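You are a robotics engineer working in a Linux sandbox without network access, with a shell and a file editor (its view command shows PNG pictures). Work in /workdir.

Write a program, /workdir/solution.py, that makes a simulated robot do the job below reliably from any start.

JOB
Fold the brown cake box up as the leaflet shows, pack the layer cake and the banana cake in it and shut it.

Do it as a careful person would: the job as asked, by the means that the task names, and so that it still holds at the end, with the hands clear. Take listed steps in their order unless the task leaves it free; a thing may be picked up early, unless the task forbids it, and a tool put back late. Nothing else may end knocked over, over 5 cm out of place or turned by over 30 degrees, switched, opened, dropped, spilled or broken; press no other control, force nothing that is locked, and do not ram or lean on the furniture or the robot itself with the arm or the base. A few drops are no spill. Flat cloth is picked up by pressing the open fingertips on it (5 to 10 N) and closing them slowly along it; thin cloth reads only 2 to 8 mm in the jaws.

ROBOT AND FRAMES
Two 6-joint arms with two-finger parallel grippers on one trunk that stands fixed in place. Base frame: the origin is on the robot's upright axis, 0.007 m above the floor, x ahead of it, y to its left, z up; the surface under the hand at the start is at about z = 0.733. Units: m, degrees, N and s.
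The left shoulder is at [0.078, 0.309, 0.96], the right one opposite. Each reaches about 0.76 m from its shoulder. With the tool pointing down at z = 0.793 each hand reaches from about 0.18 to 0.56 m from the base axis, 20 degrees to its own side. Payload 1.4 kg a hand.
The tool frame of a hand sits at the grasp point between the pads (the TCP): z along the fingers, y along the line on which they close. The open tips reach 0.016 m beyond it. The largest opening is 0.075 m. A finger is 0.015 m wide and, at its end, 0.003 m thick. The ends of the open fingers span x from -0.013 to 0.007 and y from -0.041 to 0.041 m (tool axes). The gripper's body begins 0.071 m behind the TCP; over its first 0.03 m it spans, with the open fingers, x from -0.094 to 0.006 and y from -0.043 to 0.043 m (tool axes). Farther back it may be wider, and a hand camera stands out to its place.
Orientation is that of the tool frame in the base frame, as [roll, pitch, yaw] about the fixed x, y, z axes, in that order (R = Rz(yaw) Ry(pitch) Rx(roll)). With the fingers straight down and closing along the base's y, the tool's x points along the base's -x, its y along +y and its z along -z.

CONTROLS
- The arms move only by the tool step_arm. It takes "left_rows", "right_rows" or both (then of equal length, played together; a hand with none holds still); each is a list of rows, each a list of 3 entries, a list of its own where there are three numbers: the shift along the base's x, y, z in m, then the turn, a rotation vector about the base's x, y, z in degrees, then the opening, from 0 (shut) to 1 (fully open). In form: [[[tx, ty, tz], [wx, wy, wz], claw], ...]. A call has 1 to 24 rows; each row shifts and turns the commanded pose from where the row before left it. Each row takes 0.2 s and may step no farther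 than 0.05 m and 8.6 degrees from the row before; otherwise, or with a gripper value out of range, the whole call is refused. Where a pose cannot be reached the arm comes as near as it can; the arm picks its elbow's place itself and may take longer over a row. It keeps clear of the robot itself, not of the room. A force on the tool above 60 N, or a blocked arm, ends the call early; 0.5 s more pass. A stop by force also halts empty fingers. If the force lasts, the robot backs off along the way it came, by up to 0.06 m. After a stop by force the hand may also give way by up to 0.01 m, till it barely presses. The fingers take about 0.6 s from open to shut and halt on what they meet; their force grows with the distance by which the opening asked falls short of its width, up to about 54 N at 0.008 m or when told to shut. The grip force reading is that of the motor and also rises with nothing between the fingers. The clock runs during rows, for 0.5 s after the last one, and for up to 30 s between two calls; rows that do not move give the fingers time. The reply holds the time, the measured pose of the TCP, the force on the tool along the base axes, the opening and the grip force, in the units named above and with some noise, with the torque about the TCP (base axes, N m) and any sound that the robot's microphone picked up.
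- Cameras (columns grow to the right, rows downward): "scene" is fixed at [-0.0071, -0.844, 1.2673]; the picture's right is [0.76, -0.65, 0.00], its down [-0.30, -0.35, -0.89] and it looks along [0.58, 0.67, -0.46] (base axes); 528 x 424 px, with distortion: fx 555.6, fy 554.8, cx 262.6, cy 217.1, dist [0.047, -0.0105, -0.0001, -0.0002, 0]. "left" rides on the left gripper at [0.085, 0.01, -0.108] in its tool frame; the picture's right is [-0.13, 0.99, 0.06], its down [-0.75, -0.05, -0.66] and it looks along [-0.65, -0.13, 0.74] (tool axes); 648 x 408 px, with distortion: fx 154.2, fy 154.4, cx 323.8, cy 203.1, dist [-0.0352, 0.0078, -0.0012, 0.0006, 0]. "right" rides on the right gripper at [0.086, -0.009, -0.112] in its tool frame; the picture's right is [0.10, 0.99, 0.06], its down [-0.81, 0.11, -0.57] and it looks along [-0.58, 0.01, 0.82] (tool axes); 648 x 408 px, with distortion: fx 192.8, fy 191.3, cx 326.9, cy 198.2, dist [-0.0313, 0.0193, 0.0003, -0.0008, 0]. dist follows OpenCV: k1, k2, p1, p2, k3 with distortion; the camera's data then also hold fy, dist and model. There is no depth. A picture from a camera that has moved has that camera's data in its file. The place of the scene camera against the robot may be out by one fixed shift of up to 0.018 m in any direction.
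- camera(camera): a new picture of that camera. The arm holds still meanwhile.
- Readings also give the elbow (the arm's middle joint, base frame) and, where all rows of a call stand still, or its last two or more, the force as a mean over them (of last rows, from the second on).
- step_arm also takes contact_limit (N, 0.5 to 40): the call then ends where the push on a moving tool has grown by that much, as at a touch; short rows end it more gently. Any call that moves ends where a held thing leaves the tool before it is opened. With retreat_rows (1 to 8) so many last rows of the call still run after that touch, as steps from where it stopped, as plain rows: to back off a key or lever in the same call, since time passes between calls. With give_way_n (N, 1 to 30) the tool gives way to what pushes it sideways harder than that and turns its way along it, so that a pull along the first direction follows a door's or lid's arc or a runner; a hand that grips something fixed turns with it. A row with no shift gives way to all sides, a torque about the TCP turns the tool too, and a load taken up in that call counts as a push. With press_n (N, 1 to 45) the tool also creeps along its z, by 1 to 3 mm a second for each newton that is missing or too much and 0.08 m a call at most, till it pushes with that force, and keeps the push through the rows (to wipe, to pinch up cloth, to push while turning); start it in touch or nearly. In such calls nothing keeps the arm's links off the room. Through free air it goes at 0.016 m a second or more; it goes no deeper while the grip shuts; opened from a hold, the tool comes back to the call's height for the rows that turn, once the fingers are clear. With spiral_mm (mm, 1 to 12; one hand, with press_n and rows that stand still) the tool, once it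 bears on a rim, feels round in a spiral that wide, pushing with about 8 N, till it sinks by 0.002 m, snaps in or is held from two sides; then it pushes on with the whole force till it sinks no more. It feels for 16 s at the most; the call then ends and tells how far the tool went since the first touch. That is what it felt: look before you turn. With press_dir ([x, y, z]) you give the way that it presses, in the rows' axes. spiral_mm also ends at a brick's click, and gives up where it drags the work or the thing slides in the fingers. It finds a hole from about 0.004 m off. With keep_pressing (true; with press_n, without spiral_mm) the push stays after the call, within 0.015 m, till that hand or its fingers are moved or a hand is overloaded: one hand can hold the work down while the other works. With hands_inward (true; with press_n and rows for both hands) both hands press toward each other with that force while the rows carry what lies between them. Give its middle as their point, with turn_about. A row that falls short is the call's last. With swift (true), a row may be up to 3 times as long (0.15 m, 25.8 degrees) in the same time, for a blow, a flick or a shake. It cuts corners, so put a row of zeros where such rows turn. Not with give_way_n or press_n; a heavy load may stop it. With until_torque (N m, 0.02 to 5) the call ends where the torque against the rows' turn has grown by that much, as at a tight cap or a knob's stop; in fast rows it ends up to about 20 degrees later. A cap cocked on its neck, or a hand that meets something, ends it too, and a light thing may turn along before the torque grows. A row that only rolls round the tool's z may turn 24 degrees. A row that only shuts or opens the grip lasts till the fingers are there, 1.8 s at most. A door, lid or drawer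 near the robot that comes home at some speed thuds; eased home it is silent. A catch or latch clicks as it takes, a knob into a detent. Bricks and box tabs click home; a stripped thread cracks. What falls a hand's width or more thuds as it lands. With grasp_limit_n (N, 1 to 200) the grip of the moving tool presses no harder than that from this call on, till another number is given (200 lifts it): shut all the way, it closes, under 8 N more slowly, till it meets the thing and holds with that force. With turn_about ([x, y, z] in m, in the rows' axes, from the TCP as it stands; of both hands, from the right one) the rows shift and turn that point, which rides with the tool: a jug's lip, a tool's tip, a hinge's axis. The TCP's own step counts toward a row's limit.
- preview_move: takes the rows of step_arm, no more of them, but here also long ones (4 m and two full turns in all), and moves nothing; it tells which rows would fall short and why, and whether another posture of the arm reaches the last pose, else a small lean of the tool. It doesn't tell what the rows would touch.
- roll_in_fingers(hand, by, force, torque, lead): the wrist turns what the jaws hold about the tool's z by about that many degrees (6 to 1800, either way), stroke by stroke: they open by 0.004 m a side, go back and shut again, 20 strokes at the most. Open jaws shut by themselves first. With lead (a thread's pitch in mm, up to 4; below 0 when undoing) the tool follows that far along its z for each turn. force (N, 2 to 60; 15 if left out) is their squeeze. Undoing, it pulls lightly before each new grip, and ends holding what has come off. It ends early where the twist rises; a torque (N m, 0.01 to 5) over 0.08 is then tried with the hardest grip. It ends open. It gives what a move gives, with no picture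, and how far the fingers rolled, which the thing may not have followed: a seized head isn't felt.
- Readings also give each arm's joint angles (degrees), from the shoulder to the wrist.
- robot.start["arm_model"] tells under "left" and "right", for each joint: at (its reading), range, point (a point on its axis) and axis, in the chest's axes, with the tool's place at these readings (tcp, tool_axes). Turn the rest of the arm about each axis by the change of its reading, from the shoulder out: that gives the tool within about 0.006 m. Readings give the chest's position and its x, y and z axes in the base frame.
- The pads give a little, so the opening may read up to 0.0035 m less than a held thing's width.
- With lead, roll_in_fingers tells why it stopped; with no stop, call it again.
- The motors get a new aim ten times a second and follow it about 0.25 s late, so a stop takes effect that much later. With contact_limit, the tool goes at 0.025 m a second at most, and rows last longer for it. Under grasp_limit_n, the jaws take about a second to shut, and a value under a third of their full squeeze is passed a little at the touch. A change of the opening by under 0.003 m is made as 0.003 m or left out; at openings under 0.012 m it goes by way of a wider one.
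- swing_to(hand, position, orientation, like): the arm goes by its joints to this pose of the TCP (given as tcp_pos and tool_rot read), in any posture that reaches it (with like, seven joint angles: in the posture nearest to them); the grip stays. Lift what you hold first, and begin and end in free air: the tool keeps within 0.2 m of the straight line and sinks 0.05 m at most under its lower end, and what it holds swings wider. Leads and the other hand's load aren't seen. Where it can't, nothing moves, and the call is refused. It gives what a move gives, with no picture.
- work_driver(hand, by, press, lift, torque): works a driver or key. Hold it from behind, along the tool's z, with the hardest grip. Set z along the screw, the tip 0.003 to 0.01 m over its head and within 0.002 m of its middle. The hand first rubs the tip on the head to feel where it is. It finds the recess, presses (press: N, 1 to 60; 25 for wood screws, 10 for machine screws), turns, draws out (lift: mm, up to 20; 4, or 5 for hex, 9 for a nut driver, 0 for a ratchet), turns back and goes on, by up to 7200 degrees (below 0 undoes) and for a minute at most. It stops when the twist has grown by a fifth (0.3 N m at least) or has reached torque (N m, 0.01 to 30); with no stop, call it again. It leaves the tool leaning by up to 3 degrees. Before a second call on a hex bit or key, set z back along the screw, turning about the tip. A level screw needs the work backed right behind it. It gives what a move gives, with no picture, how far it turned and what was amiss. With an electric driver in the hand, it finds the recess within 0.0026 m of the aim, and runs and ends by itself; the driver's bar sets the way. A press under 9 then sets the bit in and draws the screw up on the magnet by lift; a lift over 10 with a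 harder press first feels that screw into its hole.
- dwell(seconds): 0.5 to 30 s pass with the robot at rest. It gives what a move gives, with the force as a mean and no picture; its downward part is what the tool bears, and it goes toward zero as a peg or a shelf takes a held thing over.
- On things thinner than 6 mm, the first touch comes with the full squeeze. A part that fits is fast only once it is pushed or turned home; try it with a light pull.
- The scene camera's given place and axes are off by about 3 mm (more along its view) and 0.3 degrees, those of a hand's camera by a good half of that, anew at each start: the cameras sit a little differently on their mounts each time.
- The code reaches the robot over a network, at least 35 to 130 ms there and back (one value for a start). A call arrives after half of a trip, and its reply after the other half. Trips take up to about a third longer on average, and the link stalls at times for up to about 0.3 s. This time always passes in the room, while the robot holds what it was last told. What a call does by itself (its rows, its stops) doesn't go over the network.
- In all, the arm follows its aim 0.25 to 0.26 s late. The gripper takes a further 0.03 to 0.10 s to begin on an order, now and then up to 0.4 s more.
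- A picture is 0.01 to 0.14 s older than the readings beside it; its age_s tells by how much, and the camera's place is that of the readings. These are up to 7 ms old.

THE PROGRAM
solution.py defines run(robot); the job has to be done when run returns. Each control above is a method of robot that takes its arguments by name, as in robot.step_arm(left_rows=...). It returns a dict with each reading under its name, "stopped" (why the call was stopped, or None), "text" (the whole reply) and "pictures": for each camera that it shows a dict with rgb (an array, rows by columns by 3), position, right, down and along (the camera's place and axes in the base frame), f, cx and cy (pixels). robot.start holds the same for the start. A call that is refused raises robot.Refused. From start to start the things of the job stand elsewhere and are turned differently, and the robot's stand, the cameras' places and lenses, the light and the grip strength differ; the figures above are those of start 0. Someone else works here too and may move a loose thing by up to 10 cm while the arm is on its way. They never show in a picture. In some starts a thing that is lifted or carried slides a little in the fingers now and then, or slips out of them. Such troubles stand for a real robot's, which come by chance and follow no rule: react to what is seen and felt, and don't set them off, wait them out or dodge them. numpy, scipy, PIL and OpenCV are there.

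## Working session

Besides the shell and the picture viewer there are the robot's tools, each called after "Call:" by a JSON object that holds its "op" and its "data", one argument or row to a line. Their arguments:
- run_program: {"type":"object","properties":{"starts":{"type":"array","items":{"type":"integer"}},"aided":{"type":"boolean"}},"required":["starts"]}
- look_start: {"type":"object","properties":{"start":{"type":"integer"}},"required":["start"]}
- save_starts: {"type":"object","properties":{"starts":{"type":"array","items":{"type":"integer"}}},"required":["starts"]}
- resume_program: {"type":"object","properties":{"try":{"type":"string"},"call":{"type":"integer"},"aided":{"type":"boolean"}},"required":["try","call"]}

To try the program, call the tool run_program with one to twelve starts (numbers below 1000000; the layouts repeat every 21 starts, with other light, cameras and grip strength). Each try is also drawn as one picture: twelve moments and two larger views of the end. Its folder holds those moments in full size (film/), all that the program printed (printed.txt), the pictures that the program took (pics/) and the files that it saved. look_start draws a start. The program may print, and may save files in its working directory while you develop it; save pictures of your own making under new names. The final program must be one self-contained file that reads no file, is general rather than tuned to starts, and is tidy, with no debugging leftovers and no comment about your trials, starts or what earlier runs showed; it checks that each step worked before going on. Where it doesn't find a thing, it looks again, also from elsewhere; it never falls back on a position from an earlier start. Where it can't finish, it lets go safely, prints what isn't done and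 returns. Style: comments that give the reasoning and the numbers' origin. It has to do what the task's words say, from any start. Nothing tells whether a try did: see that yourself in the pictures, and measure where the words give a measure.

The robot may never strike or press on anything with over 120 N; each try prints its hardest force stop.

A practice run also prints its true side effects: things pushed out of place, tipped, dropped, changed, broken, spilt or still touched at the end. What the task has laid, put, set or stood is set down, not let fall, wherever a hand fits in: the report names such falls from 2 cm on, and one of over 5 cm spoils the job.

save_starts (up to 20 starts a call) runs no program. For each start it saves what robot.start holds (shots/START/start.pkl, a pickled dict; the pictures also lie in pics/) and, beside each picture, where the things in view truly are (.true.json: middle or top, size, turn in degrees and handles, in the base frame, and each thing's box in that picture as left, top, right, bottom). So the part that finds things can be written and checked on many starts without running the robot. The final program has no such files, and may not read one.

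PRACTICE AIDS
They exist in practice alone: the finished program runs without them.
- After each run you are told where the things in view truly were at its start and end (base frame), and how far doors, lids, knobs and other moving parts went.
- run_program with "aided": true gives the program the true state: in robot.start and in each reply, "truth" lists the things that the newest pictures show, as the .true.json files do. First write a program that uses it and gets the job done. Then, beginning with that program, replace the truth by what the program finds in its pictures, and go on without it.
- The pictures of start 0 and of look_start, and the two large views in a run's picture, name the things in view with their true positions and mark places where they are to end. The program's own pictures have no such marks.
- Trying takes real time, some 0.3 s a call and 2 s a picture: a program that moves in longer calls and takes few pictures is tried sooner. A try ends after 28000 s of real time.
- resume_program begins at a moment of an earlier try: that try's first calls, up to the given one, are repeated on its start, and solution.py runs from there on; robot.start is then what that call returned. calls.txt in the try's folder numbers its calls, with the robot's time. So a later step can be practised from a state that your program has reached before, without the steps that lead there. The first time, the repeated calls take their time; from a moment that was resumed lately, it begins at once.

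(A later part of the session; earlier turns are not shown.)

```bash
cd /workdir && wc -l src/* && cat src/e_rig.py
```

```text
  107 src/a_geometry.py
  103 src/b_arms.py
   71 src/c_blank.py
  437 src/d_vision.py
  260 src/e_rig.py
  385 src/f_fold.py
  185 src/g_cakes.py
  160 src/h_lid.py
   34 src/i_run.py
 1742 total


# ---------------------------------------------------------------- moving

# The joints are springs, so a push is made by ordering a hand beyond its goal. All three figures come from comparing
# orders, readings and pictures under load.
STIFFNESS = np.array([80e3, 80e3, 80e3, 10e3, 10e3, 10e3])  # N mm a radian
FRICTION = np.array([0.06, 0.22, 0.1, 0.08, 0.1, 0.1])  # degrees by which a joint comes to rest behind its order
FLEX = 0.15  # the links give by this share of the joints' give, unseen by the motors
MOST_GIVE = 24  # degrees; from about 28 on, the robot takes a joint for blocked and backs off
CLEAR = 75  # travelling height of a hand's lowest point; the walls stand 55 high


class Upset(Failed):
    """A move was stopped or missed its hold. The step may be tried again after a new look."""


def tries(count, what):
    """Numbers the tries at something, and gives up after the last."""
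    yield from range(count)
    raise Failed(what)


@contextmanager
def attempt(*hands):
    """Frees the hands if the moves within are upset."""
    try:
        yield
    except Upset:
        for hand in hands:
            hand.let_go()


class Hand:
    """One arm, steered by where its tool truly is and by the push that it should exert at its point of contact."""

    def __init__(self, rig, name):
        self.rig, self.name = rig, name
        self.command = self.goal = read_pose(name, rig.reply)
        self.gap, self.push, self.contact = JAWS, NONE, TIP
        self.ordered, self.lead = read_joints(name, rig.reply), np.zeros(6)

    @property
    def width(self):
        return 1000 * self.rig.reply[self.name + "_grip_width"]

    @property
    def squeeze(self):
        return self.rig.reply[self.name + "_grip_force"]

    @property
    def tool(self):
        q = read_joints(self.name, self.rig.reply)
        return self.rig.belief.correction(self.name, q, slack=-FLEX * self.give(q, self.push)) @ read_pose(self.name, self.rig.reply)

    @property
    def miss(self):
        return apply(self.goal, self.contact) - apply(self.tool, self.contact)

    def levers(self, q):
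        """How far the point of contact moves for a radian of each joint."""
        T, points, axes = chain(self.name, q)
        return np.cross(axes, apply(T, self.contact) - points)

    def give(self, q, push):
        return np.degrees(self.levers(q) @ push / STIFFNESS)

    def needed(self, limit):
        """The push that would take up most of what a loaded fingertip now misses its goal by."""
        J = self.levers(read_joints(self.name, self.rig.reply))
        push = self.push + 0.8 * np.linalg.solve(J.T @ (J / STIFFNESS[:, None]) + 0.7 * np.eye(3), self.miss)
        return push * min(1, limit / (norm(push) + 1e-9))

    def joints_for(self, T):
        q = solve(self.name, T)
        for _ in range(2):
            q = solve(self.name, inv(self.rig.belief.correction(self.name, q)) @ T)
        return q

    def room(self, *poses):
        return min(room(self.joints_for(T)) for T in poses)

    def way_round(self, poses_for):
        """The jaws are alike, so each grip can be made two ways round (1 or -1). Gives the one that suits the joints."""
        return max((1, -1), key=lambda way: self.room(*poses_for(way)))

    def order(self, T, push):
        q = self.joints_for(T)
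        if (q != np.clip(q, LOW, HIGH)).any():  # at a joint's stop the tilt gives way, not the fingertip's place
            tilted = chain(self.name, np.clip(q, LOW, HIGH))[0][:3, :3]
            q = solve(self.name, placed(tilted, apply(chain(self.name, q)[0], self.contact), self.contact))
        q = q + np.clip(self.give(q, push), -MOST_GIVE, MOST_GIVE)
        self.lead, self.ordered = np.clip(self.lead + 2 * (q - self.ordered), -FRICTION, FRICTION), q
        return chain(self.name, np.clip(q + self.lead, LOW, HIGH))[0]

    def rebase(self):
        """In free air, takes the measured pose for the ordered one, which cancels the arm's sag."""
        self.command = chain(self.name, solve(self.name, read_pose(self.name, self.rig.reply)) + self.lead)[0]

    def move(self, path=None, gap=None, push=None, speed=150, **options):
        """Goes through poses, openings and pushes. Each is a list of waypoints, one value, or None to keep it."""
        legs = max(len(value) if isinstance(value, list) else 1 for value in (path, gap, push))
        lists = [value if isinstance(value, list) else [now if value is None else value] * legs
                 for value, now in ((path, self.goal), (gap, self.gap), (push, self.push))]
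        steps = []
        for T, opening, force in zip(*lists):
            rows = max(1, norm((T - self.goal)[:3, 3]) / (0.2 * speed), norm(force - self.push) / 2.5,
                       norm(turn_between(self.goal, T)) / min(7.5, 0.08 * speed))
            steps += [(blend(self.goal, T, t), self.gap + t * (opening - self.gap), self.push + t * (force - self.push))
                      for t in np.linspace(0, 1, int(np.ceil(rows)) + 1)[1:]]
            self.goal, self.gap, self.push = T, opening, force
        self.play(steps, options)

    def rows_for(self, steps):
        """As many of the steps as fit in a call, as rows, and the step that each row belongs to."""
        rows, owners = [], []
        for i, (T, gap, push) in enumerate(steps):
            order = self.order(T, push)
            stride, turn = (order - self.command)[:3, 3], turn_between(self.command, order)
            parts = 1 + int(max(norm(stride) / 49, norm(turn) / 8.5))
            if len(rows) + parts > 24:
                break
            rows += [[(stride / parts / 1000).tolist(), (turn / parts).tolist(), float(np.clip(gap / JAWS, 0, 1))]] * parts
            owners += [i] * parts
            self.command = order
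        return rows, owners

    def play(self, steps, options):
        while steps:
            rows, owners = self.rows_for(steps)
            self.rig.take(self.rig.robot.step_arm(**{self.name + "_rows": rows}, **options))
            reply, done = self.rig.reply, owners[-1] + 1
            if reply["stopped"]:
                for hand in self.rig.hands:
                    hand.command = read_pose(hand.name, reply)
                if "left the tool" not in reply["stopped"]:
                    raise Upset(f"the {self.name} hand was stopped")
                # A card that turns in the jaws counts as having left them, which is harmless. But the stop drops
                # the orders of both hands, so the other one has to take up its push again.
                if self.rig.other(self).push.any():
                    self.rig.other(self).move()
                row = re.search(r"row (\d+)", reply["stopped"])
                done = owners[min(int(row[1]), len(owners)) - 1 if row else -1]
            short = re.search(r"short by ([\d.]+) m", reply["text"])
            if short and float(short[1]) > 0.015:
                raise Upset(f"the {self.name} hand fell short")
            steps = steps[done:]

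    def settle(self, within=1.5):
        """Repeats the order till the hand, in free air, is where it should be."""
        for _ in range(3):
            if norm(self.miss) > within:
                self.rebase()
                self.move()

    def lower(self, T):
        """Sinks to a pose in stages, each making up for the last one's miss. Gives whether nothing held it up."""
        start, stages = self.goal, 1 + int(norm((T - self.goal)[:3, 3]) / 12)
        for stage in range(stages):
            self.rebase()
            self.move(blend(start, T, (stage + 1) / stages), speed=35)
            if stage and self.miss[2] < -9:  # the first stage may only take up the joints' play
                return False
        return True

    def raised(self, T, height):
        """The pose lifted until the whole hand is at least so high above the table."""
        lowest = apply(T, np.vstack(hand_shapes(JAWS) + [CAMERA_LUMP]))[:, 2].min()
        return shift(0, 0, max(0, self.rig.belief.place[2] + height - lowest)) @ T

    def travel(self, T, gap=None, height=CLEAR):
        """Goes up, across and down, each in a call of its own so that no corner is cut."""
        if self.push.any():
            self.move(push=NONE)
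        self.contact = TIP
        A, B = self.raised(self.goal, height), self.raised(T, height)
        if A[2, 3] > self.goal[2, 3] + 1:
            self.move(A)
        self.rebase()
        # Across by the joints, so that the wrist turns the way that its stops allow.
        a, b = solve(self.name, A), solve(self.name, B)
        way = [self.raised(chain(self.name, q)[0], height) for q in np.linspace(a, b, int(np.abs(b - a).max() / 20) + 2)[1:-1]]
        self.move(way + [B], gap, speed=200)
        if B[2, 3] > T[2, 3]:
            self.settle(3)
            self.move(T, speed=120)

    def overlook(self, point, R, height=120):
        """Opens the hand above a point, or as near as the arm gets, so that its camera sees what lies around it."""
        T = pose(R, (*point[:2], self.rig.belief.place[2] + height))
        easy = unit((point - foot(self.name)) * (1, 1, 0)) * 330 + foot(self.name)
        poses = [shift(*(easy - point)[:2] * t, 0) @ T for t in np.linspace(0, 1, 21)]
        self.travel(next((P for P in poses if self.room(P) > 3), poses[-1]), JAWS)

    def facing(self, point, yaw=0, pitch=0, roll=0):
        """Tool axes with the fingers down and the camera looking along the arm toward a point, or turned from there."""
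        return rot(EZ, bearing(*(point - foot(self.name))[:2])) @ rot(EY, pitch) @ rot(EX, roll) @ rot(EZ, yaw) @ DOWN

    def rest(self, height=CLEAR):
        """Stands aside, with the camera turned toward the work."""
        side = SIDE[self.name]
        self.travel(pose(rot(EZ, -30 * side) @ DOWN, (320, 380 * side - 40, self.rig.belief.place[2] + 170)), JAWS, height)

    def let_go(self):
        """Drops all push, opens a little and draws the fingers back, from wherever the hand has got to."""
        self.goal, self.push = self.tool, NONE
        self.move(gap=min(JAWS, self.width + 14), grasp_limit_n=200)
        self.move(shift(0, 0, 15) @ self.goal @ shift(0, 0, -35), speed=80)


class Rig:
    """The robot, its latest readings and the belief about the scene."""

    def __init__(self, robot):
        self.robot, self.reply, self.belief, self.heard = robot, robot.start, Belief(), ""
        self.belief.place[2] = TABLE_Z
        self.cakes, self.views = {}, []
        self.hands = self.left, self.right = Hand(self, "left"), Hand(self, "right")

    def other(self, hand):
        return self.right if hand is self.left else self.left

    def take(self, reply):
        self.reply = reply
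        self.heard += str(reply.get("heard") or "")

    def dwell(self, seconds):
        self.take(self.robot.dwell(seconds=seconds))

    def view(self, name):
        return View(name, self.robot.camera(camera=name)["pictures"][name], self.reply)

    def at(self, fingers, closing, point, at=TIP):
        """The tool pose with its point `at` on a point of the box; the two directions are in the box's frame too."""
        return self.belief.box @ placed(aim(fingers, closing), np.asarray(point, float), at)

    def track(self, views):
        """Fits the box to pictures, the first of which must agree. Failing that, allows for its having been moved."""
        moved = self.belief
        for turn in range(3):
            if turn == 2:
                moved = Belief(self.belief.x, self.belief.cov)
                moved.place[:] = self.belief.jostled(50).fitted(views, WIDE)[0].place
            fit, shares = moved.jostled(10).fitted(views[:1] if turn == 1 else views)
            if shares[0] > FITS:
                self.belief = fit
                return True
        return False

    def look(self, hand, u=0, v=0, R=None, height=120):
        """Measures the box from above its point (u, v), or else from elsewhere. Gives the creases' angles."""
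        for du, dv, dz in ((0, 0, 0), (0, 0, 70), (-50, 60, 50), (30, -60, 30)):
            point = apply(self.belief.box, (u + du, v + dv, 0))
            with attempt(hand):
                hand.overlook(point, hand.facing(point) if R is None else R, height + dz)
            self.views = [self.view(hand.name), self.view("scene")]
            if self.track(self.views):
                return self.belief.folds
            R = None
        raise Failed("the box does not look as it should")
```

```bash
cd /workdir && cat src/f_fold.py
```

```text
# ---------------------------------------------------------------- folding

# Fingers that point down reach about 480 from their arm's foot, less than the blank spans. So the box is slid between
# spots: out where a near crease is well on the table, in for the far ones, and midway between the arms for the front.
NEAR_SPOT, FAR_SPOT, FRONT_SPOT, LID_SPOT = (450, -170), (418, -230), (410, -20), (458, 0)


def find_box(rig):
    views = [View(name, rig.reply["pictures"][name], rig.reply) for name in ("scene", "right", "left")]
    for i in tries(4, "the flat box is not to be seen clearly"):
        if belief := find_blank(views):
            rig.belief = belief
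            if calibrate(rig):
                return
        for hand in rig.hands:
            point = np.array([400, (-250, -120, -380)[i % 3] + 350 * (hand is rig.left), 0.0])
            hand.overlook(point, hand.facing(point), 200)
        views = [rig.view(name) for name in ("scene", "right", "left")]


def calibrate(rig):
    """Each hand pictures the blank in postures that move every joint, which pins its errors down. Gives whether it did."""
    def learn(camera):
        fit, (share,) = rig.belief.fitted([rig.view(camera)], WIDE)
        rig.belief = fit if share > FITS else rig.belief
        return share > FITS

    postures = [(0, -10, 0, 150, 60), (75, -5, 25, 90, 40), (50, -25, -25, 120, 50), (0, -30, 0, 110, 20),
                (-75, -5, -25, 90, 40), (-50, -25, 25, 80, 80), (0, 15, 0, 80, 100)]
    for hand in rig.hands:
        hand.goal = hand.tool
    rig.right.rest()
    watched = learn("scene")
    for hand in rig.hands:
        fits = 0
        for yaw, pitch, roll, height, back in postures:
            point = rig.belief.place[:3] + (0, 90 * SIDE[hand.name], height)
            poses = [pose(hand.facing(point, yaw, pitch, roll), point + d * hand.facing(point)[:, 0]) for d in range(back, 400, 10)]
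            hand.move(next((T for T in poses if hand.room(T) > 4), max(poses, key=hand.room)), speed=200)
            fits += learn(hand.name)
        hand.rest()
        if fits < 4:
            return False
    # Had the blank been moved meanwhile, its move would have gone into the arms' errors.
    if watched and not learn("scene"):
        return False
    rig.belief.freeze()
    return True


class Crease:
    """A hand at a crease that lies on the table, with its jaws closing across it.

    Places are `out` from the crease and `z` above it; `tilt` leans the fingertips outward. The inner finger stands on
    the fixed side and pins the blank, while the outer finger works the panel.
    """

    def __init__(self, hand, name, along, length):
        self.hand, self.rig, self.length, self.span = hand, hand.rig, length, min(JAWS, length + 22)
        _, at, axis, _ = PANELS[name]
        self.frame = pose(np.column_stack([np.cross(EZ, axis), -axis, EZ]), at + np.abs(axis) * along)
        self.room, self.way = max((hand.room(*[self.pose(tilt, out, 0, TIP, way) for tilt in (0, 28) for out in (-20, 20)]), way)
                                  for way in (1, -1))

    def pose(self, tilt, out, z, at=TIP, way=None):
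        R = aim((sind(tilt), 0, -cosd(tilt)), (way or self.way) * EX)
        return self.rig.belief.box @ self.frame @ placed(R, np.array([out, 0, z]), at)

    def inner(self, tilt, out, z, gap):
        return self.pose(tilt, out, z, fingertip(-self.way, gap))

    def outer(self, tilt, out, z, gap, up=0):
        return self.pose(tilt, out, z, fingertip(self.way, gap, up))

    def look(self, out):
        """Low angles show best from beyond the panel's edge, upright ones from inside. The camera is 85 beside the tool."""
        T = self.pose(0, out, 0) @ shift(-45, 0, 0)
        return self.rig.look(self.hand, *apply(inv(self.rig.belief.box), T[:3, 3])[:2], T[:3, :3])

    def straddle(self):
        """Brings the outer finger down beside the panel's edge. The tilt is the card's thickness over the open jaws."""
        self.hand.travel(self.outer(-2.3, self.length + 4, 6, self.span), self.span)
        self.hand.settle()

    def stroke(self, seconds):
        """Lifts a flat panel, which has nothing to grip: the outer finger takes its edge by friction and rocks up."""
        hand, length, span = self.hand, self.length, self.span
        self.straddle()
        hand.contact = fingertip(-self.way, span - 25)
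        hand.move(self.outer(-2.3, length + 4, 0, span), push=[NONE, -25 * EZ])
        hand.contact = fingertip(-self.way, span - 7)
        hand.move(self.inner(-2.3, length + 7 - span, 3, span - 6), 0, grasp_limit_n=10)
        gap = max(hand.width, length)
        hand.move([self.inner(tilt, length - gap, 3, gap) for tilt in np.linspace(5, 28, 5)])
        self.rig.dwell(seconds)
        # The jaws open before the push ends, or the panel would spring the blank away.
        hand.gap = width = max(hand.width, 40)
        out = length - gap
        hand.move([self.inner(28, out, 3, width), self.inner(28, out, 3, width + 5), self.inner(28, out + 4, 5, JAWS), self.inner(28, out + 10, 45, JAWS)],
                  [width + 3, width + 6, JAWS, JAWS], [-20 * EZ, -12 * EZ, NONE, NONE], grasp_limit_n=200)

    def stand_up(self, angle):
        """Levers a lifted panel upright between the closing jaws."""
        hand, length = self.hand, self.length
        self.straddle()
        hand.move(self.outer(0, length * cosd(angle) + 1, 3, length + 6), length + 6, -6 * EZ)
        up = length * sind(angle) - 3  # where the edge meets the outer finger, and stays
        angles = np.linspace(angle, 90, 12)
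        gaps = list((up * cosd(angles) + CARD) / sind(angles))
        hand.move([self.outer(0, length * cosd(a) + CARD / 2 * sind(a), length * sind(a), gap, up) for a, gap in zip(angles, gaps)],
                  gaps, [(a / 20 - 7) * EZ for a in angles], speed=60)

    def bend(self, held, seconds):
        """Shuts the jaws on a standing panel and turns it about its crease."""
        hand = self.hand
        hand.move(gap=0)
        out, _, z = apply(inv(self.rig.belief.box @ self.frame) @ hand.tool, TIP)
        arc = [self.pose(tilt, out - z * sind(tilt), z * cosd(tilt)) for tilt in np.linspace(0, held - 90, int(held - 80) // 9)]
        hand.move(arc, push=-2.5 * EZ)  # enough to keep the crease on the table
        self.rig.dwell(seconds)
        hand.move(arc[-2::-1])
        hand.move(self.inner(0, out, z, 40), 40, NONE, speed=20)  # slowly, as the jaws follow late

    def press_over(self, angle, held, force):
        """Folds a standing panel far over and holds it there, so that it springs back less."""
        # The farther in the inner finger stands, the longer the outer one's lever can be at a tilt of 28 degrees.
        hand, pin = self.hand, min(60, JAWS - 9 - self.length * cosd(angle))
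        lever, inward = 0.49 * pin, -(self.rig.belief.box @ self.frame)[:3, 0]

        def pinned(tilt, gap):
            return self.inner(tilt, -pin, 3, gap), gap

        def folded(a):
            reach = pin + lever * cosd(a) + CARD / 2 * sind(a), lever * sind(a) - CARD / 2 * (1 + cosd(a))
            return pinned(bearing(*reach), np.hypot(*reach))

        hand.travel(self.inner(0, -pin, 8, JAWS), JAWS)
        hand.settle()
        hand.contact = fingertip(-self.way, 50)
        hand.move(*pinned(0, JAWS), push=[NONE, -22 * EZ])
        hand.move(*map(list, zip(*[pinned(0, gap) for gap in np.linspace(JAWS, pin + 4, 5)[1:]])))
        hand.contact = fingertip(-self.way, 30)
        path = [pinned(tilt, pin * cosd(tilt) + 2) for tilt in (7, 14, 21)] + [folded(a) for a in np.linspace(120, held, 5)]
        hand.move(*map(list, zip(*path[:-1])))
        hand.contact = TIP
        hand.move(*path[-1], force * (0.12 * inward - EZ))  # straight down, the finger would slide off the slope
        self.rig.dwell(8)
        hand.move(*map(list, zip(*path[::-1], pinned(0, 60))), -22 * EZ)
        hand.move(push=NONE)


def fold_up(rig, name, places, length, least, force=25):
    """Folds a flat panel till it rests at `least` degrees or more, choosing each move by the angle that it has."""
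    # Card held for 8 s springs back to 0.64 of the angle, less 7 degrees; under load the hand falls 4 degrees short.
    hand, held = rig.right, (least + 2 + 7) / 0.64 + 4

    def handiest():
        return max((Crease(hand, name, along, length) for along in places), key=lambda crease: min(crease.room, 3.5))

    for _ in tries(12, f"the {name} does not stay up"):
        angle = handiest().look(100 if rig.belief.folds[name] < 45 else -80)[name]
        if angle >= least:
            return
        crease = handiest()
        with attempt(hand):
            if angle < 19:
                rig.belief.expect(name, angle + 10, 10)
                crease.stroke(1)
            elif angle < 48:
                rig.belief.expect(name, 60, 20)
                crease.stand_up(angle)
                crease.bend(118, 3)
            elif held < 156 and hand.room(crease.pose(held - 90, -20, 10)) > 3:  # farther over, the hand meets the base
                rig.belief.expect(name, 86, 12)
                hand.travel(crease.pose(0, 0, 24), JAWS)
                crease.bend(held, 8)
                held += 2
            else:
                rig.belief.expect(name, 88, 12)
                crease.press_over(angle, held + 4, force)
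                held = min(168, held + 2)
        for ear in (child for child in CREASES if PANELS[child][0] == name):
            rig.belief.expect(ear, None, 8)  # the table bends the ears back while their side rises


def slide_box(rig, spot):
    """Slides the box square to the robot onto a spot, by its upright near side."""
    hand, target = rig.right, lying(*spot, rig.belief.place[2], 0)
    for _ in tries(5, "the box does not slide into reach"):
        start = rig.belief.box
        if norm(rig.belief.place[:2] - spot) < 12 and abs(rig.belief.place[3]) < 4:
            return

        def grip(way):
            return placed(aim(-EZ, way * EX), np.array([-HALF_U, -20, 14]))

        G = grip(hand.way_round(lambda way: [start @ grip(way), target @ grip(way)]))
        with attempt(hand):
            hand.travel(start @ G, JAWS)
            hand.move(gap=0)
            hand.move([blend(start, target, t) @ shift(0, 0, 3) @ G for t in (0.25, 0.5, 0.75, 1)], speed=80)
            hand.move(push=hand.needed(4))
            hand.move(gap=60, push=NONE)
            rig.belief.place[[0, 1, 3]] = *spot, 0
        rig.look(hand, 0, -40)


def hold(hand, u, v, force):
    """Pins the blank with shut fingers that lean away from the other hand."""
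    side = SIDE[hand.name]
    hand.travel(hand.rig.at((0.2, -0.7 * side, -1), side * EX, (u, v, 17)), 0)
    hand.move(shift(0, 0, -12) @ hand.goal, push=-2 * EZ, speed=15)  # stiff fingers on card make a hard knock
    hand.move(push=-force * EZ)


def fold_ear(hand, name):
    """Grips an ear from above and swings it far enough in to spring back square."""
    rig, su, sv = hand.rig, 1 if "far" in name else -1, 1 if "front" in name else -1
    held = 149 if "front" in name else 154  # a front ear past square would be in the inner wall's way

    def grip(angle, way, radius=47, outward=0):
        along = np.array([-su * sind(angle), sv * cosd(angle), 0])
        across = np.cross(along, EZ)
        return rig.at(-EZ, way * across, (su * HALF_U, sv * EAR_V, 32) + radius * along + su * sv * outward * across)

    for _ in tries(3, f"the {name} cannot be gripped"):
        rig.belief.expect(name, None, 10)
        start = max(0, rig.look(hand, 30 * su, 130 * sv)[name]) + 15
        way = hand.way_round(lambda way: [grip(angle, way) for angle in (start, 80, held)])
        with attempt(hand):
            # Seen edge-on, an ear hardly shows, so the jaws gather it from as far as 40 degrees outward.
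            hand.travel(grip(start, way, 40, 16), JAWS)
            hand.move([grip(start, way, 40, 8), grip(start, way, 40), grip(start, way)], [50, 25, 10])
            hand.move(gap=0)
            if not 1 < hand.width < 7:
                raise Upset
            hand.move([grip(angle, way) for angle in np.linspace(start, held, 18)], push=-3 * EZ)
            rig.dwell(6)
            hand.move([grip(angle, way) for angle in np.linspace(held, 90, 8)], push=NONE)
            hand.move(gap=25)
            return rig.belief.expect(name, 90, 2)


def fold_sides(rig):
    """The near side is finished last: while it still leans out, the hand that bends the far one has room above it."""
    side = (0, -55, 55), 53.4
    fold_up(rig, "near side", *side, 48)
    slide_box(rig, FAR_SPOT)
    fold_up(rig, "far side", *side, 84)
    slide_box(rig, NEAR_SPOT)
    fold_up(rig, "near side", *side, 84, force=38)


def fold_ears(rig):
    slide_box(rig, FAR_SPOT)
    rig.right.rest()
    hold(rig.left, 0, 175, 15)
    for name in ("far back ear", "near back ear"):
        fold_ear(rig.right, name)
    rig.right.rest()
    make_room(rig)
    slide_box(rig, FRONT_SPOT)
    hold(rig.right, 0, -200, 15)
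    for name in ("far front ear", "near front ear"):
        fold_ear(rig.left, name)


class Front:
    """The left hand at the front wall. `curl` is the sum of the two creases of the narrow top."""

    def __init__(self, rig):
        self.rig, self.hand = rig, rig.left
        self.top = Crease(rig.left, "top", -10, 58.7)  # the edge between the two tabs

    @property
    def locked(self):
        """The proof is a click from each of the two tabs."""
        return self.rig.heard.count("click") >= 2

    def pose(self, tilt, v, z, finger):
        return self.rig.at((0, -sind(tilt), -cosd(tilt)), self.top.way * EY, (-5, v, z), finger)

    @staticmethod
    def inner_wall(front, curl, r):
        """The v and z of a point on the inner wall's outer face, r from its crease."""
        return outside("inner", 0, INNER_V + r, front=front, top=curl / 2, inner=curl / 2)[1:]

    def swing_up(self, curl):
        """Slips the fingers under the lifted inner wall and pushes it up; the front wall follows till it meets the ears."""
        hand = self.hand
        hand.travel(self.pose(58, 212, 30, TIP), 0)
        hand.move(self.pose(58, 202, 4, TIP))
        hand.settle()
        hand.move([self.pose(58, v, 1, TIP) for v in (198, 183)], push=-1.5 * EZ, speed=50)
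        for front, r, tilt, gap in ((5, 40, 56, 0), (12, 37, 52, 0), (20, 35, 48, 0), (30, 33, 42, 0), (40, 32, 36, 0), (50, 32, 32, 40),
                                    (60, 32, 32, 75), (70, 32, 32, 75), (80, 32, 32, 75), (88, 32, 32, 75), (90, 32, 32, 75)):
            push, hand.contact = hand.needed(14), fingertip(-self.top.way, gap)
            hand.move(self.pose(tilt, *self.inner_wall(front, curl + (85 - curl) * front / 90, r), hand.contact), gap, push, speed=60)

    def push_up(self):
        """Pushes a front wall that has sprung half open back against the ears, with the outer finger."""
        finger = fingertip(self.top.way, JAWS)
        self.hand.travel(self.pose(45, 150, 24, finger), JAWS, 120)
        self.hand.contact = finger
        for v in (120, 100, 88, 83):
            self.hand.move(self.pose(45, v, 24, finger), push=self.hand.needed(14), speed=60)

    def roll_in(self, curl):
        """The outer finger backs the front wall while the inner one rolls the inner wall down and squeezes its tabs home."""
        hand, back = self.hand, HALF_V + CARD / 2
        for angle, r in ((90, 33), (105, 35), (120, 38), (135, 42), (145, 46), (152, 47), (152, 47)):
            v, z = self.inner_wall(90, max(angle, min(curl, 152)), r)
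            reach = back - v, max(0, z - 28)
            push, hand.contact = hand.needed(14), fingertip(self.top.way, np.hypot(*reach))
            hand.move(self.pose(bearing(*reach), back, min(z, 28), hand.contact), np.hypot(*reach), push, speed=40)
        # The tabs rub along the base and have to lift the inner wall by their length. So the squeeze acts at the very
        # bottom, and rocking the jaws keeps their friction from holding the wall down.
        for z in (12, 3, 3):
            hand.move(self.pose(0, back, z, fingertip(self.top.way, 33)), 33, hand.needed(25))
        over_slots = False
        for _ in range(5):
            z = 15 if over_slots else 4
            hand.move(self.pose(0, back, z, fingertip(self.top.way, 12)), 18, NONE)
            hand.move(gap=0, push=-2 * EZ)
            hand.move([self.pose(tilt, back, z, fingertip(self.top.way, 12)) for tilt in (8, 0)], speed=30)
            self.rig.dwell(2)
            if over_slots := hand.width < 3 * CARD + 2:
                hand.move(push=-30 * EZ, grasp_limit_n=10)  # the slipping pads drag the tabs down into their slots
                hand.move(push=NONE)
            hand.move(gap=hand.width + 9, push=NONE, grasp_limit_n=200)
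            if self.locked:
                break
        hand.move(gap=JAWS)

    def press_top(self):
        """Presses on the top, for tabs that stand over their slots. Set askew, the fingers' ends span its width."""
        T = self.rig.at(-EZ, self.top.way * (EX + EY), (-5, 78, WALL))
        self.hand.travel(shift(0, 0, 12) @ T, 0)
        self.hand.settle()
        self.hand.move(T, push=[-2 * EZ, -18 * EZ], speed=20)
        self.hand.move(push=NONE)


def fold_front(rig):
    work, rig.heard = Front(rig), ""
    for _ in tries(10, "the front wall does not lock"):
        if rig.belief.folds["front"] < 20:
            folds = work.top.look(90)
        else:
            rig.right.rest()
            folds = rig.look(rig.left, -30, 70)
        curl = folds["top"] + folds["inner"]
        with attempt(rig.left, rig.right):
            if not rig.right.push.any() or norm(apply(inv(rig.belief.box) @ rig.right.tool, TIP)) > 50:
                rig.left.rest()
                hold(rig.right, 0, -20, 22)
            if folds["front"] < 20 and curl < 10:
                rig.belief.expect("top", folds["top"] + 4, 6)
                work.top.stroke(4)
                continue
            for name, sigma in (("front", 20), ("top", 12), ("inner", 20)):
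                rig.belief.expect(name, 90, sigma)
            work.swing_up(curl) if folds["front"] < 20 else work.push_up()
            rig.right.move(push=-14 * EZ)
            work.roll_in(curl)
            if not work.locked:
                work.press_top()
        if work.locked:
            break
    for name, angle in (("front", 89.5), ("top", 82), ("inner", 97.5)):  # where the slots hold the inner wall
        rig.belief.expect(name, angle, 0.5)
    rig.left.rest()


def fold_wings_and_flap(rig):
    # The wings must lean in a little to pass inside the sides. The flap is left short of square: its spring against
    # the front wall is all that keeps the lid shut.
    for end, spot in (("far", FRONT_SPOT), ("near", LID_SPOT)):
        rig.belief.expect(end + " side", None, 3)
        rig.look(rig.right, 0, -40)
        slide_box(rig, spot)
        fold_up(rig, end + " wing", [-228], 45.2, max(92, rig.belief.folds[end + " side"] + 3))
    fold_up(rig, "flap", [0], 45.8, 48)
```

```bash
cd /workdir && cat src/g_cakes.py src/h_lid.py src/i_run.py
```

```text
# ---------------------------------------------------------------- handling the cakes

def cake_grips(pitches, rolls=(0,), skews=(0,), offsets=(0,)):
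    """Grips across a cake's width, in its frame, the plainest first. Leaning along the cake costs nothing but room;
    leaning across it (roll) holds only while the upper fingertip still meets its side, which is up to 20 degrees."""
    grips = []
    for pitch, roll, skew, offset, turn in itertools.product(pitches, rolls, skews, offsets, (0, 180)):
        G = placed(rot(EZ, turn + skew) @ rot(EX, roll) @ rot(EY, -pitch) @ DOWN, np.array([offset, 0, 11]))
        lowest = apply(G, np.vstack(hand_shapes(62) + [CAMERA_LUMP]))[:, 2].min()
        grips.append((abs(pitch - 3) + 4 * abs(roll) + 3 * abs(skew) + abs(offset), shift(0, 0, max(0, 6 - lowest)) @ G))
    return [G for _, G in sorted(grips, key=lambda grip: grip[0])]


PLAIN_GRIPS = cake_grips(range(-10, 36, 5))  # with these the gripper's body clears the box's walls
FAR_GRIPS = cake_grips(range(-20, 51, 10), range(-20, 21, 10), (-12, 0, 12), (-30, 0, 30))


def first_grip(hand, grips, *frames, margin=3):
    """The first of the grips that the hand can make at all of these places of a cake, and just above them."""
    return next((G for G in grips if all(room(solve(hand.name, F @ G)) > -9 and hand.room(F @ G, shift(0, 0, 40) @ F @ G) > margin
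                                         for F in frames)), None)


def distance_between(a, b):
    return norm(a[:, None] - b).min()


def in_the_way(cake):
    """Whether it lies where the box is to go, or the left hand, which lies almost flat 345 before the box's middle."""
    rim = cake.rim()[:, :2]
    return (rim < np.add(FRONT_SPOT, (115, 345))).all(1).any() or (rim < np.add(LID_SPOT, (120, 110))).all(1).any()


def survey(rig, names):
    """Finds these cakes on the table, looking from more places as needed. Gives the pictures."""
    views = []
    # The fingers hide what lies straight beyond them, so the hand looks sideways and has the far table beside them.
    for x, y, yaw in ((510, 90, -66), (540, 330, 85), (540, 270, -85), (520, 180, 100), (470, 360, -85), (420, 0, -45)):
        point = np.array([x, y, 0.0])
        rig.left.overlook(point, rig.left.facing(point, yaw, -15), 220)
        views.append(rig.view("left"))
        if len(views) > 1:
            found = {name: find_cake(rig.belief, views, name, 0.8 - 0.05 * len(views)) for name in names}
            if all(found.values()):
                rig.cakes.update(found)
                return views
    raise Failed("the " + " and the ".join(name for name in names if not found[name]) + " cannot be found")


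def bare_table(rig, views, cake):
    """The grid's cells that some picture shows as even grey, and those that this cake will leave free."""
    bare = np.zeros(GRID.shape[:2], bool)
    for view in views:
        light = np.log(view.rgb.sum(-1) + 24)
        uneven = cv2.morphologyEx(light, cv2.MORPH_GRADIENT, np.ones((3, 3))) > 0.12
        free = np.float32((norm(view.hue) < 0.12) & ~uneven) + cake.patch(view, inv(rig.belief.camera(view)), 25)
        bare |= np.multiply(*from_above(rig.belief, view, free, cake.numbers[2])) > 0.5
    return bare


def parking(rig, cake, bare):
    """A grip and a place for the cake: out of the way, on bare table, and easy to take it from."""
    hand, z, percent = rig.left, cake.numbers[2], cake.numbers[4]
    frames = rig.belief.frames(rig.belief.x)
    others = np.vstack([other.rim(0) for other in rig.cakes.values() if other.name != cake.name]
                       + [apply(frames[name], RIMS[name]) for name in PANELS])
    spots = []
    for x, y, turn in itertools.product(range(580, 641, 10), range(100, 321, 15), (0, -20, 20)):
        spot = Cake(cake.name, x, y, z, bearing(*(x, y) - foot(hand.name)[:2]) + turn, percent + 12)
        if not in_the_way(spot) and (gap := distance_between(spot.rim(0), others)) > 25:
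            cells = np.int32(np.round((np.vstack([spot.rim(0, m) for m in range(-20, 16, 5)])[:, :2] - GRID[0, 0, :2]) / CELL))
            # Low y keeps off the table's end, and leaves room beside it for the other cake.
            spots.append((3000 * (1 - bare[tuple(cells.T)].mean()) + 2 * x + y + abs(turn) - 3 * min(gap, 45), spot.frame))
    spots = [F for _, F in sorted(spots, key=lambda spot: spot[0]) if first_grip(hand, PLAIN_GRIPS[-6:-2], F, margin=3.5) is not None]
    for margin in (3, 1.5, 0):
        grips = [G for G in FAR_GRIPS if first_grip(hand, [G], cake.frame, margin=margin) is not None][:20]
        for F, turn in itertools.product(spots, (0, 180)):
            if (G := first_grip(hand, grips, F @ pose(rot(EZ, turn)), margin=margin)) is not None:
                return G, F @ pose(rot(EZ, turn))
    return None, None


def lift_gently(hand, width):
    """Closes in on a cake till the jaws just feel it, and lifts it a little. It dents at 7 N, or 3 mm too deep."""
    # A force limit is passed at the touch, so the jaws go by width instead. They make no step under 3 mm, hence each
    # finer try starts from a wider opening. Only askew jaws need the limit, to follow the cake as it turns into them.
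    askew = abs(hand.goal[2, 1]) > 0.1
    for gap in [0] if askew else np.arange(width + 5, width - 6, -0.5):
        hand.move(gap=max(gap, width) + 7)
        hand.move(gap=gap, grasp_limit_n=1 if askew else 200)
        if askew or hand.squeeze > 1.8:  # empty jaws read up to 0.7 N
            hand.move(shift(0, 0, 14) @ hand.goal, speed=60)
            hand.settle(9)
            if abs(hand.width - width - 2) < 10 and (askew or hand.squeeze > 1.5):
                return
            hand.move(shift(0, 0, -14) @ hand.goal, speed=60)
    raise Upset


def pick_up(rig, cake, grip):
    """Takes a last look from just above the cake, in case it has been moved, and lifts it. Gives where it lay."""
    hand = rig.left
    hand.travel(shift(0, 0, 36) @ cake.frame @ grip, JAWS)
    view = rig.view(hand.name)
    seen, quality = fit_cake(rig.belief, [view], cake, (4, 4, 0, 3, 0), in_box(rig, cake))
    change, sight = seen.numbers - cake.numbers, unit((cake.frame - rig.belief.camera(view))[:3, 3])
    if sight[2] > -0.7:  # a grazing view tells where the cake is, but not how far off
        change[:3] -= sight * (sight @ change[:3])
    if quality < 0.1 or norm(change) > 18:
        raise Upset
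    frame = Cake(cake.name, *cake.numbers + change).frame
    hand.move(shift(0, 0, 36) @ frame @ grip, min(JAWS, cake.size[1] + (18 if in_box(rig, cake) else 26)))
    if not hand.lower(frame @ grip):
        raise Upset
    lift_gently(hand, cake.size[1])
    return frame


def carry_cake(rig, cake, grip, target, height):
    """Takes a cake to a target at this height and sets it down; or back where it lay, if something is in the way."""
    hand, home = rig.left, pick_up(rig, cake, grip)
    for frame in (target, home):
        hand.travel(shift(0, 0, height) @ frame @ grip, height=height + 8)
        if hand.width < cake.size[1] - 10:
            break
        if hand.lower(frame @ grip):
            hand.move(push=-2 * EZ)  # so that it bears on the ground before the jaws open
            hand.move(gap=hand.width + 10, push=NONE, grasp_limit_n=200)
            hand.move(shift(0, 0, 60) @ hand.goal, speed=80)
            rig.cakes[cake.name] = Cake(cake.name, *frame[:3, 3], bearing(*frame[:2, 0]), cake.numbers[4])
            return
    raise Upset


def put_aside(rig, cake, views):
    """Gives whether there was a place for the cake and a way to get it there."""
    grip, target = parking(rig, cake, bare_table(rig, views, cake))
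    if grip is None:
        return False
    way = np.linspace(cake.frame[:3, 3], target[:3, 3], 20)
    free = all(distance_between(way, other.rim(0)) > 80 for other in rig.cakes.values() if other.name != cake.name)
    with attempt(rig.left):
        carry_cake(rig, cake, grip, target, 12 if free else 44)
    return True


def make_room(rig):
    """Moves the cakes that lie in the way of the folding, or too far off for a plain grip."""
    for _ in tries(12, "the cakes do not stay out of the way"):
        views = survey(rig, CAKES)
        due = [cake for cake in rig.cakes.values() if in_the_way(cake) or first_grip(rig.left, PLAIN_GRIPS, cake.frame) is None]
        if not due:
            return rig.left.rest()
        # The farther one goes first, as it takes up the spare room. If there is none, the other cake has to move over.
        order = sorted(rig.cakes.values(), key=lambda cake: (cake not in due, -cake.numbers[0]))
        if not any(put_aside(rig, cake, views) for cake in order):
            raise Failed("the cakes cannot be put out of the way")


def in_box(rig, cake):
    return (np.abs(apply(inv(rig.belief.box), cake.frame[:3, 3])[:2]) < (HALF_U, HALF_V)).all()


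def pack(rig, name, v):
    """Lays a cake across the box at v, and sees that it lies clear of where the wings and the flap go in."""
    hand = rig.left
    for _ in tries(8, f"the {name} does not get into the box"):
        rig.look(hand, 0, 30)
        target = rig.belief.box @ shift(0, v, CARD / 2)
        meant = Cake(name, *target[:3, 3], rig.belief.place[3], rig.cakes[name].numbers[4])
        cake, quality = fit_cake(rig.belief, rig.views[:1], meant, (10, 10, 0, 8, 0), True)
        if quality > 0.2 and in_box(rig, cake):
            if (np.abs(apply(inv(target), cake.rim())[:, :2]) < (78, 34)).all():
                rig.cakes[name] = cake
                return
        else:
            views, cake = survey(rig, [name]), rig.cakes[name]
        plans = ((G, T) for G in PLAIN_GRIPS for T in (target, target @ pose(rot(EZ, 180))) if first_grip(hand, [G], cake.frame, T) is not None)
        if plan := next(plans, None):
            with attempt(hand):
                carry_cake(rig, cake, *plan, 12 if in_box(rig, cake) else 70)
        elif in_box(rig, cake) or not put_aside(rig, cake, views):
            raise Failed(f"the {name} is out of reach")


# ---------------------------------------------------------------- the lid

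def hold_front(rig):
    """The left hand holds the front wall lightly, or the box would tip or slide when its lid is pushed."""
    rig.left.travel(rig.at((0.35, 0, -1), EY, (-25, 78, 32)), 30)
    rig.left.settle(2)
    rig.left.move(gap=7)


def from_behind(rig, tilt, point):
    """The right hand's pose with its shut fingers on a point, leaning back by `tilt`."""
    return rig.at((0.3, sind(tilt), -cosd(tilt)), EY, point)


def on_lid(rig, back, lid, r, gap=0):
    """The right hand's pose on the lid's outer face, r from its hinge."""
    return from_behind(rig, np.interp(back, (60, 90), (58, 50)), outside("lid", -10, LID_V - r, 1.5 + gap, back=back, lid=lid))


def push_lid(rig, stations):
    """Leads the lid through stations of (back wall's angle, lid's angle, fingertip's distance from the hinge)."""
    for a, b in zip(stations, stations[1:]):
        rig.right.move([on_lid(rig, *between) for between in np.linspace(a, b, 3)[1:]], push=rig.right.needed(6), speed=100)
        if norm(rig.right.miss) > 25:
            raise Upset


def lift_by_flap(rig, flap):
    """Lifts the lid by its flap as far as the two arms leave room; it springs back to a gap that takes a finger."""
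    hand = rig.right

    def grip(way, back, lid, flap):
        frame = rig.belief.box @ panel_frames(dict(back=back, lid=lid, flap=flap))["flap"]
        return frame @ placed(aim((0.35, 1, 0), way * EZ), np.array([0, FLAP_V - 22, 0]))

    stations = [(0, 0, flap), (0, 0, 100), (7, 5, 100), (12, 10, 100), (18, 17, 100), (25, 21, 100)]
    way = hand.way_round(lambda way: [grip(way, *station) for station in stations])
    hand.travel(grip(way, *stations[0]), 40)
    hand.move(gap=0)
    hand.move([grip(way, *station) for station in stations], speed=100)
    rig.dwell(4)
    hand.move(grip(way, 12, 5, 75))
    hand.move(gap=50)
    hand.move(hand.goal @ shift(0, 0, -30))


# The back wall and the lid give alike at first; then the wall stands against the ears and the lid alone turns.
RISING = [(14, 11, 135), (25, 18, 135), (42, 15, 135), (60, 12, 135), (80, 12, 135), (90, 20, 135)]


def stand_back_wall(rig, back, lid):
    """Gets the right hand's fingers under the lid and pushes it up till the back wall stands."""
    hand = rig.right
    if back + lid < 20:
        hand.travel(from_behind(rig, 58, (-10, FLAP_V - 48, 25)), 0, 120)
        hand.move(from_behind(rig, 58, (-10, FLAP_V - 23, 6)))
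        hand.settle(2)
        hand.move(from_behind(rig, 58, (-10, FLAP_V + 15, 6)), speed=80)
    else:
        hand.travel(shift(*-70 * rig.belief.box[:3, 1]) @ on_lid(rig, back, lid, 135), 0, 240)
        hand.move(on_lid(rig, back, lid, 135, 2), speed=100)
    push_lid(rig, [(back, lid, 135)] + [station for station in RISING[:-1] if station[0] > back + 5] + [(90, max(lid, 20), 135)])
    rig.dwell(4)


def look_at_lid(rig):
    """The lid's angle shows by where its end is over the table, so the right hand looks from high above that."""
    rig.left.rest()
    rig.right.move(rig.right.raised(rig.right.goal, 240))
    folds = rig.look(rig.right, 40, -170, rot(EY, -10) @ DOWN, 270)
    rig.right.travel(from_behind(rig, 30, (-40, -420, 150)), height=240)
    return folds


def raise_lid(rig):
    for _ in tries(5, "the lid does not come up"):
        folds = rig.belief.folds
        if folds["back"] > 30:
            return
        with attempt(rig.right, rig.left):
            if rig.left.gap > 10:
                hold_front(rig)
            if outside("lid", 0, FLAP_V, **folds)[2] < 12:
                rig.belief.expect("back", 6, 5)
                rig.belief.expect("flap", None, 5)
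                lift_by_flap(rig, folds["flap"])
                rig.look(rig.right, 0, -280)
                continue
            rig.belief.expect("back", 42, 15)
            rig.belief.expect("lid", 6, 3)
            stand_back_wall(rig, folds["back"], folds["lid"])
            rig.right.move([on_lid(rig, back, 5, 135) for back in (75, 60, 45)], push=NONE, speed=100)
            rig.right.move(shift(*-90 * rig.belief.box[:3, 1]) @ rig.right.goal)
            rig.left.move(gap=30)
        look_at_lid(rig)


def tuck_flap(rig, lid, flap):
    """The left hand forks over the lid's corner, bends the flap in past square and leads it down behind the front wall."""
    left, right = rig.hands

    def on_top(lid, gap=0):
        return outside("lid", 10, FLAP_V + 42, gap, back=90, lid=lid)

    def fork(lid, flap):
        a, b = on_top(lid, 4), outside("flap", 10, FLAP_V - 30, back=90, lid=lid, flap=flap)
        return rig.at(np.cross(unit(b - a), EX) + 0.2 * EX, b - a, (a + b) / 2), norm(b - a)

    T, gap = fork(lid - 2, flap)
    left.move(before_front(rig, 140, 50))
    left.move(before_front(rig, 140, 130))
    left.move(T @ shift(0, 0, -25), gap)
    left.settle(3)
    left.move(T, speed=50)
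    # The left hand now pushes the box backward, so the right one leaves the lid and backs the box instead.
    right.move([on_lid(rig, 90, lid, 70, 30), on_lid(rig, 90, lid, -20, 35), from_behind(rig, 50, (10, -110, 40))], push=NONE)
    right.move(from_behind(rig, 50, (10, -84, 40)), speed=50)
    for angle, flap in ((57, 80), (56, 95), (55, 110), (55, 118), (55, 118), (62, 116), (68, 114), (73, 112), (77, 108), (80, 104)):
        T, gap = fork(max(angle, lid - 5), flap)
        right.move(push=right.needed(8))
        left.contact = fingertip(1, gap)
        left.move(T, gap, left.needed(8), speed=50)
    # The lid would spring up again, so the finger on it presses on while the other one lets the flap onto the wall.
    for angle, tilt, gap in ((81, 22, 52), (83, 10, 54), (85, 4, 70), (88, 4, 70), (90, 4, 70), (90, 4, 70), (91, 4, 70)):
        left.contact = fingertip(-1, gap)
        left.move(rig.at((0.25, -sind(tilt), -cosd(tilt)), (0, cosd(tilt), -sind(tilt)), on_top(angle), left.contact), gap, left.needed(6), speed=50)
    rig.dwell(6)
    right.move(push=NONE)
    left.move(shift(0, 0, 90) @ left.goal, push=NONE)


def before_front(rig, v, z):
    return rig.at((0.2, -1, -0.7), EY, (-10, v, z))


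def shut(rig):
    left, right = rig.hands
    for _ in tries(4, "the lid does not stay shut"):
        folds = look_at_lid(rig)
        if folds["back"] + folds["lid"] > 176:
            return
        for name, sigma in (("back", 15), ("lid", 20), ("flap", 14)):
            rig.belief.expect(name, 90, sigma)
        with attempt(left, right):
            if folds["lid"] < 30:
                hold_front(rig)
                stand_back_wall(rig, folds["back"], folds["lid"])
                left.move(gap=30)
                left.move(shift(0, 0, 35) @ left.goal)
                left.move([shift(*50 * rig.belief.box[:3, 1]) @ left.goal, before_front(rig, 120, 45)])
            else:
                left.travel(before_front(rig, 150, 45), 30)
            left.move(before_front(rig, 85, 42), speed=60)
            if folds["lid"] >= 30:
                stand_back_wall(rig, folds["back"], folds["lid"])
            push_lid(rig, [(90, max(folds["lid"], lid), r) for lid, r in ((20, 135), (33, 110), (48, 85), (60, 85))])
            tuck_flap(rig, max(folds["lid"], 60), folds["flap"])
            right.move(from_behind(rig, 50, (10, -200, 60)))


# ---------------------------------------------------------------- the job

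# The folds follow the leaflet's order. The cakes lie side by side with a finger's room between them and the walls.
STEPS = [
    ("find the box", find_box),
    ("make room for folding", make_room),
    ("fold up the sides", fold_sides),
    ("fold in the ears", fold_ears),
    ("roll and lock the front wall", fold_front),
    ("fold the wings and the flap", fold_wings_and_flap),
    ("raise the back wall and the lid", raise_lid),
    ("pack the layer cake", lambda rig: pack(rig, "layer cake", -37)),
    ("pack the banana cake", lambda rig: pack(rig, "banana cake", 28)),
    ("shut the box", shut),
]


def run(robot):
    rig, left_to_do = Rig(robot), list(STEPS)
    try:
        while left_to_do:
            left_to_do[0][1](rig)
            left_to_do.pop(0)
        print("The box is folded, packed and shut.")
    except (Failed, robot.Refused) as why:
        print(f"Stopped, because {why}. Not done:", ", ".join(name for name, _ in left_to_do))
        for hand in rig.hands:
            with suppress(Failed, robot.Refused):
                hand.let_go()
    for hand in rig.hands:
        with suppress(Failed, robot.Refused):
            hand.rest(240 if left_to_do else CLEAR)
```

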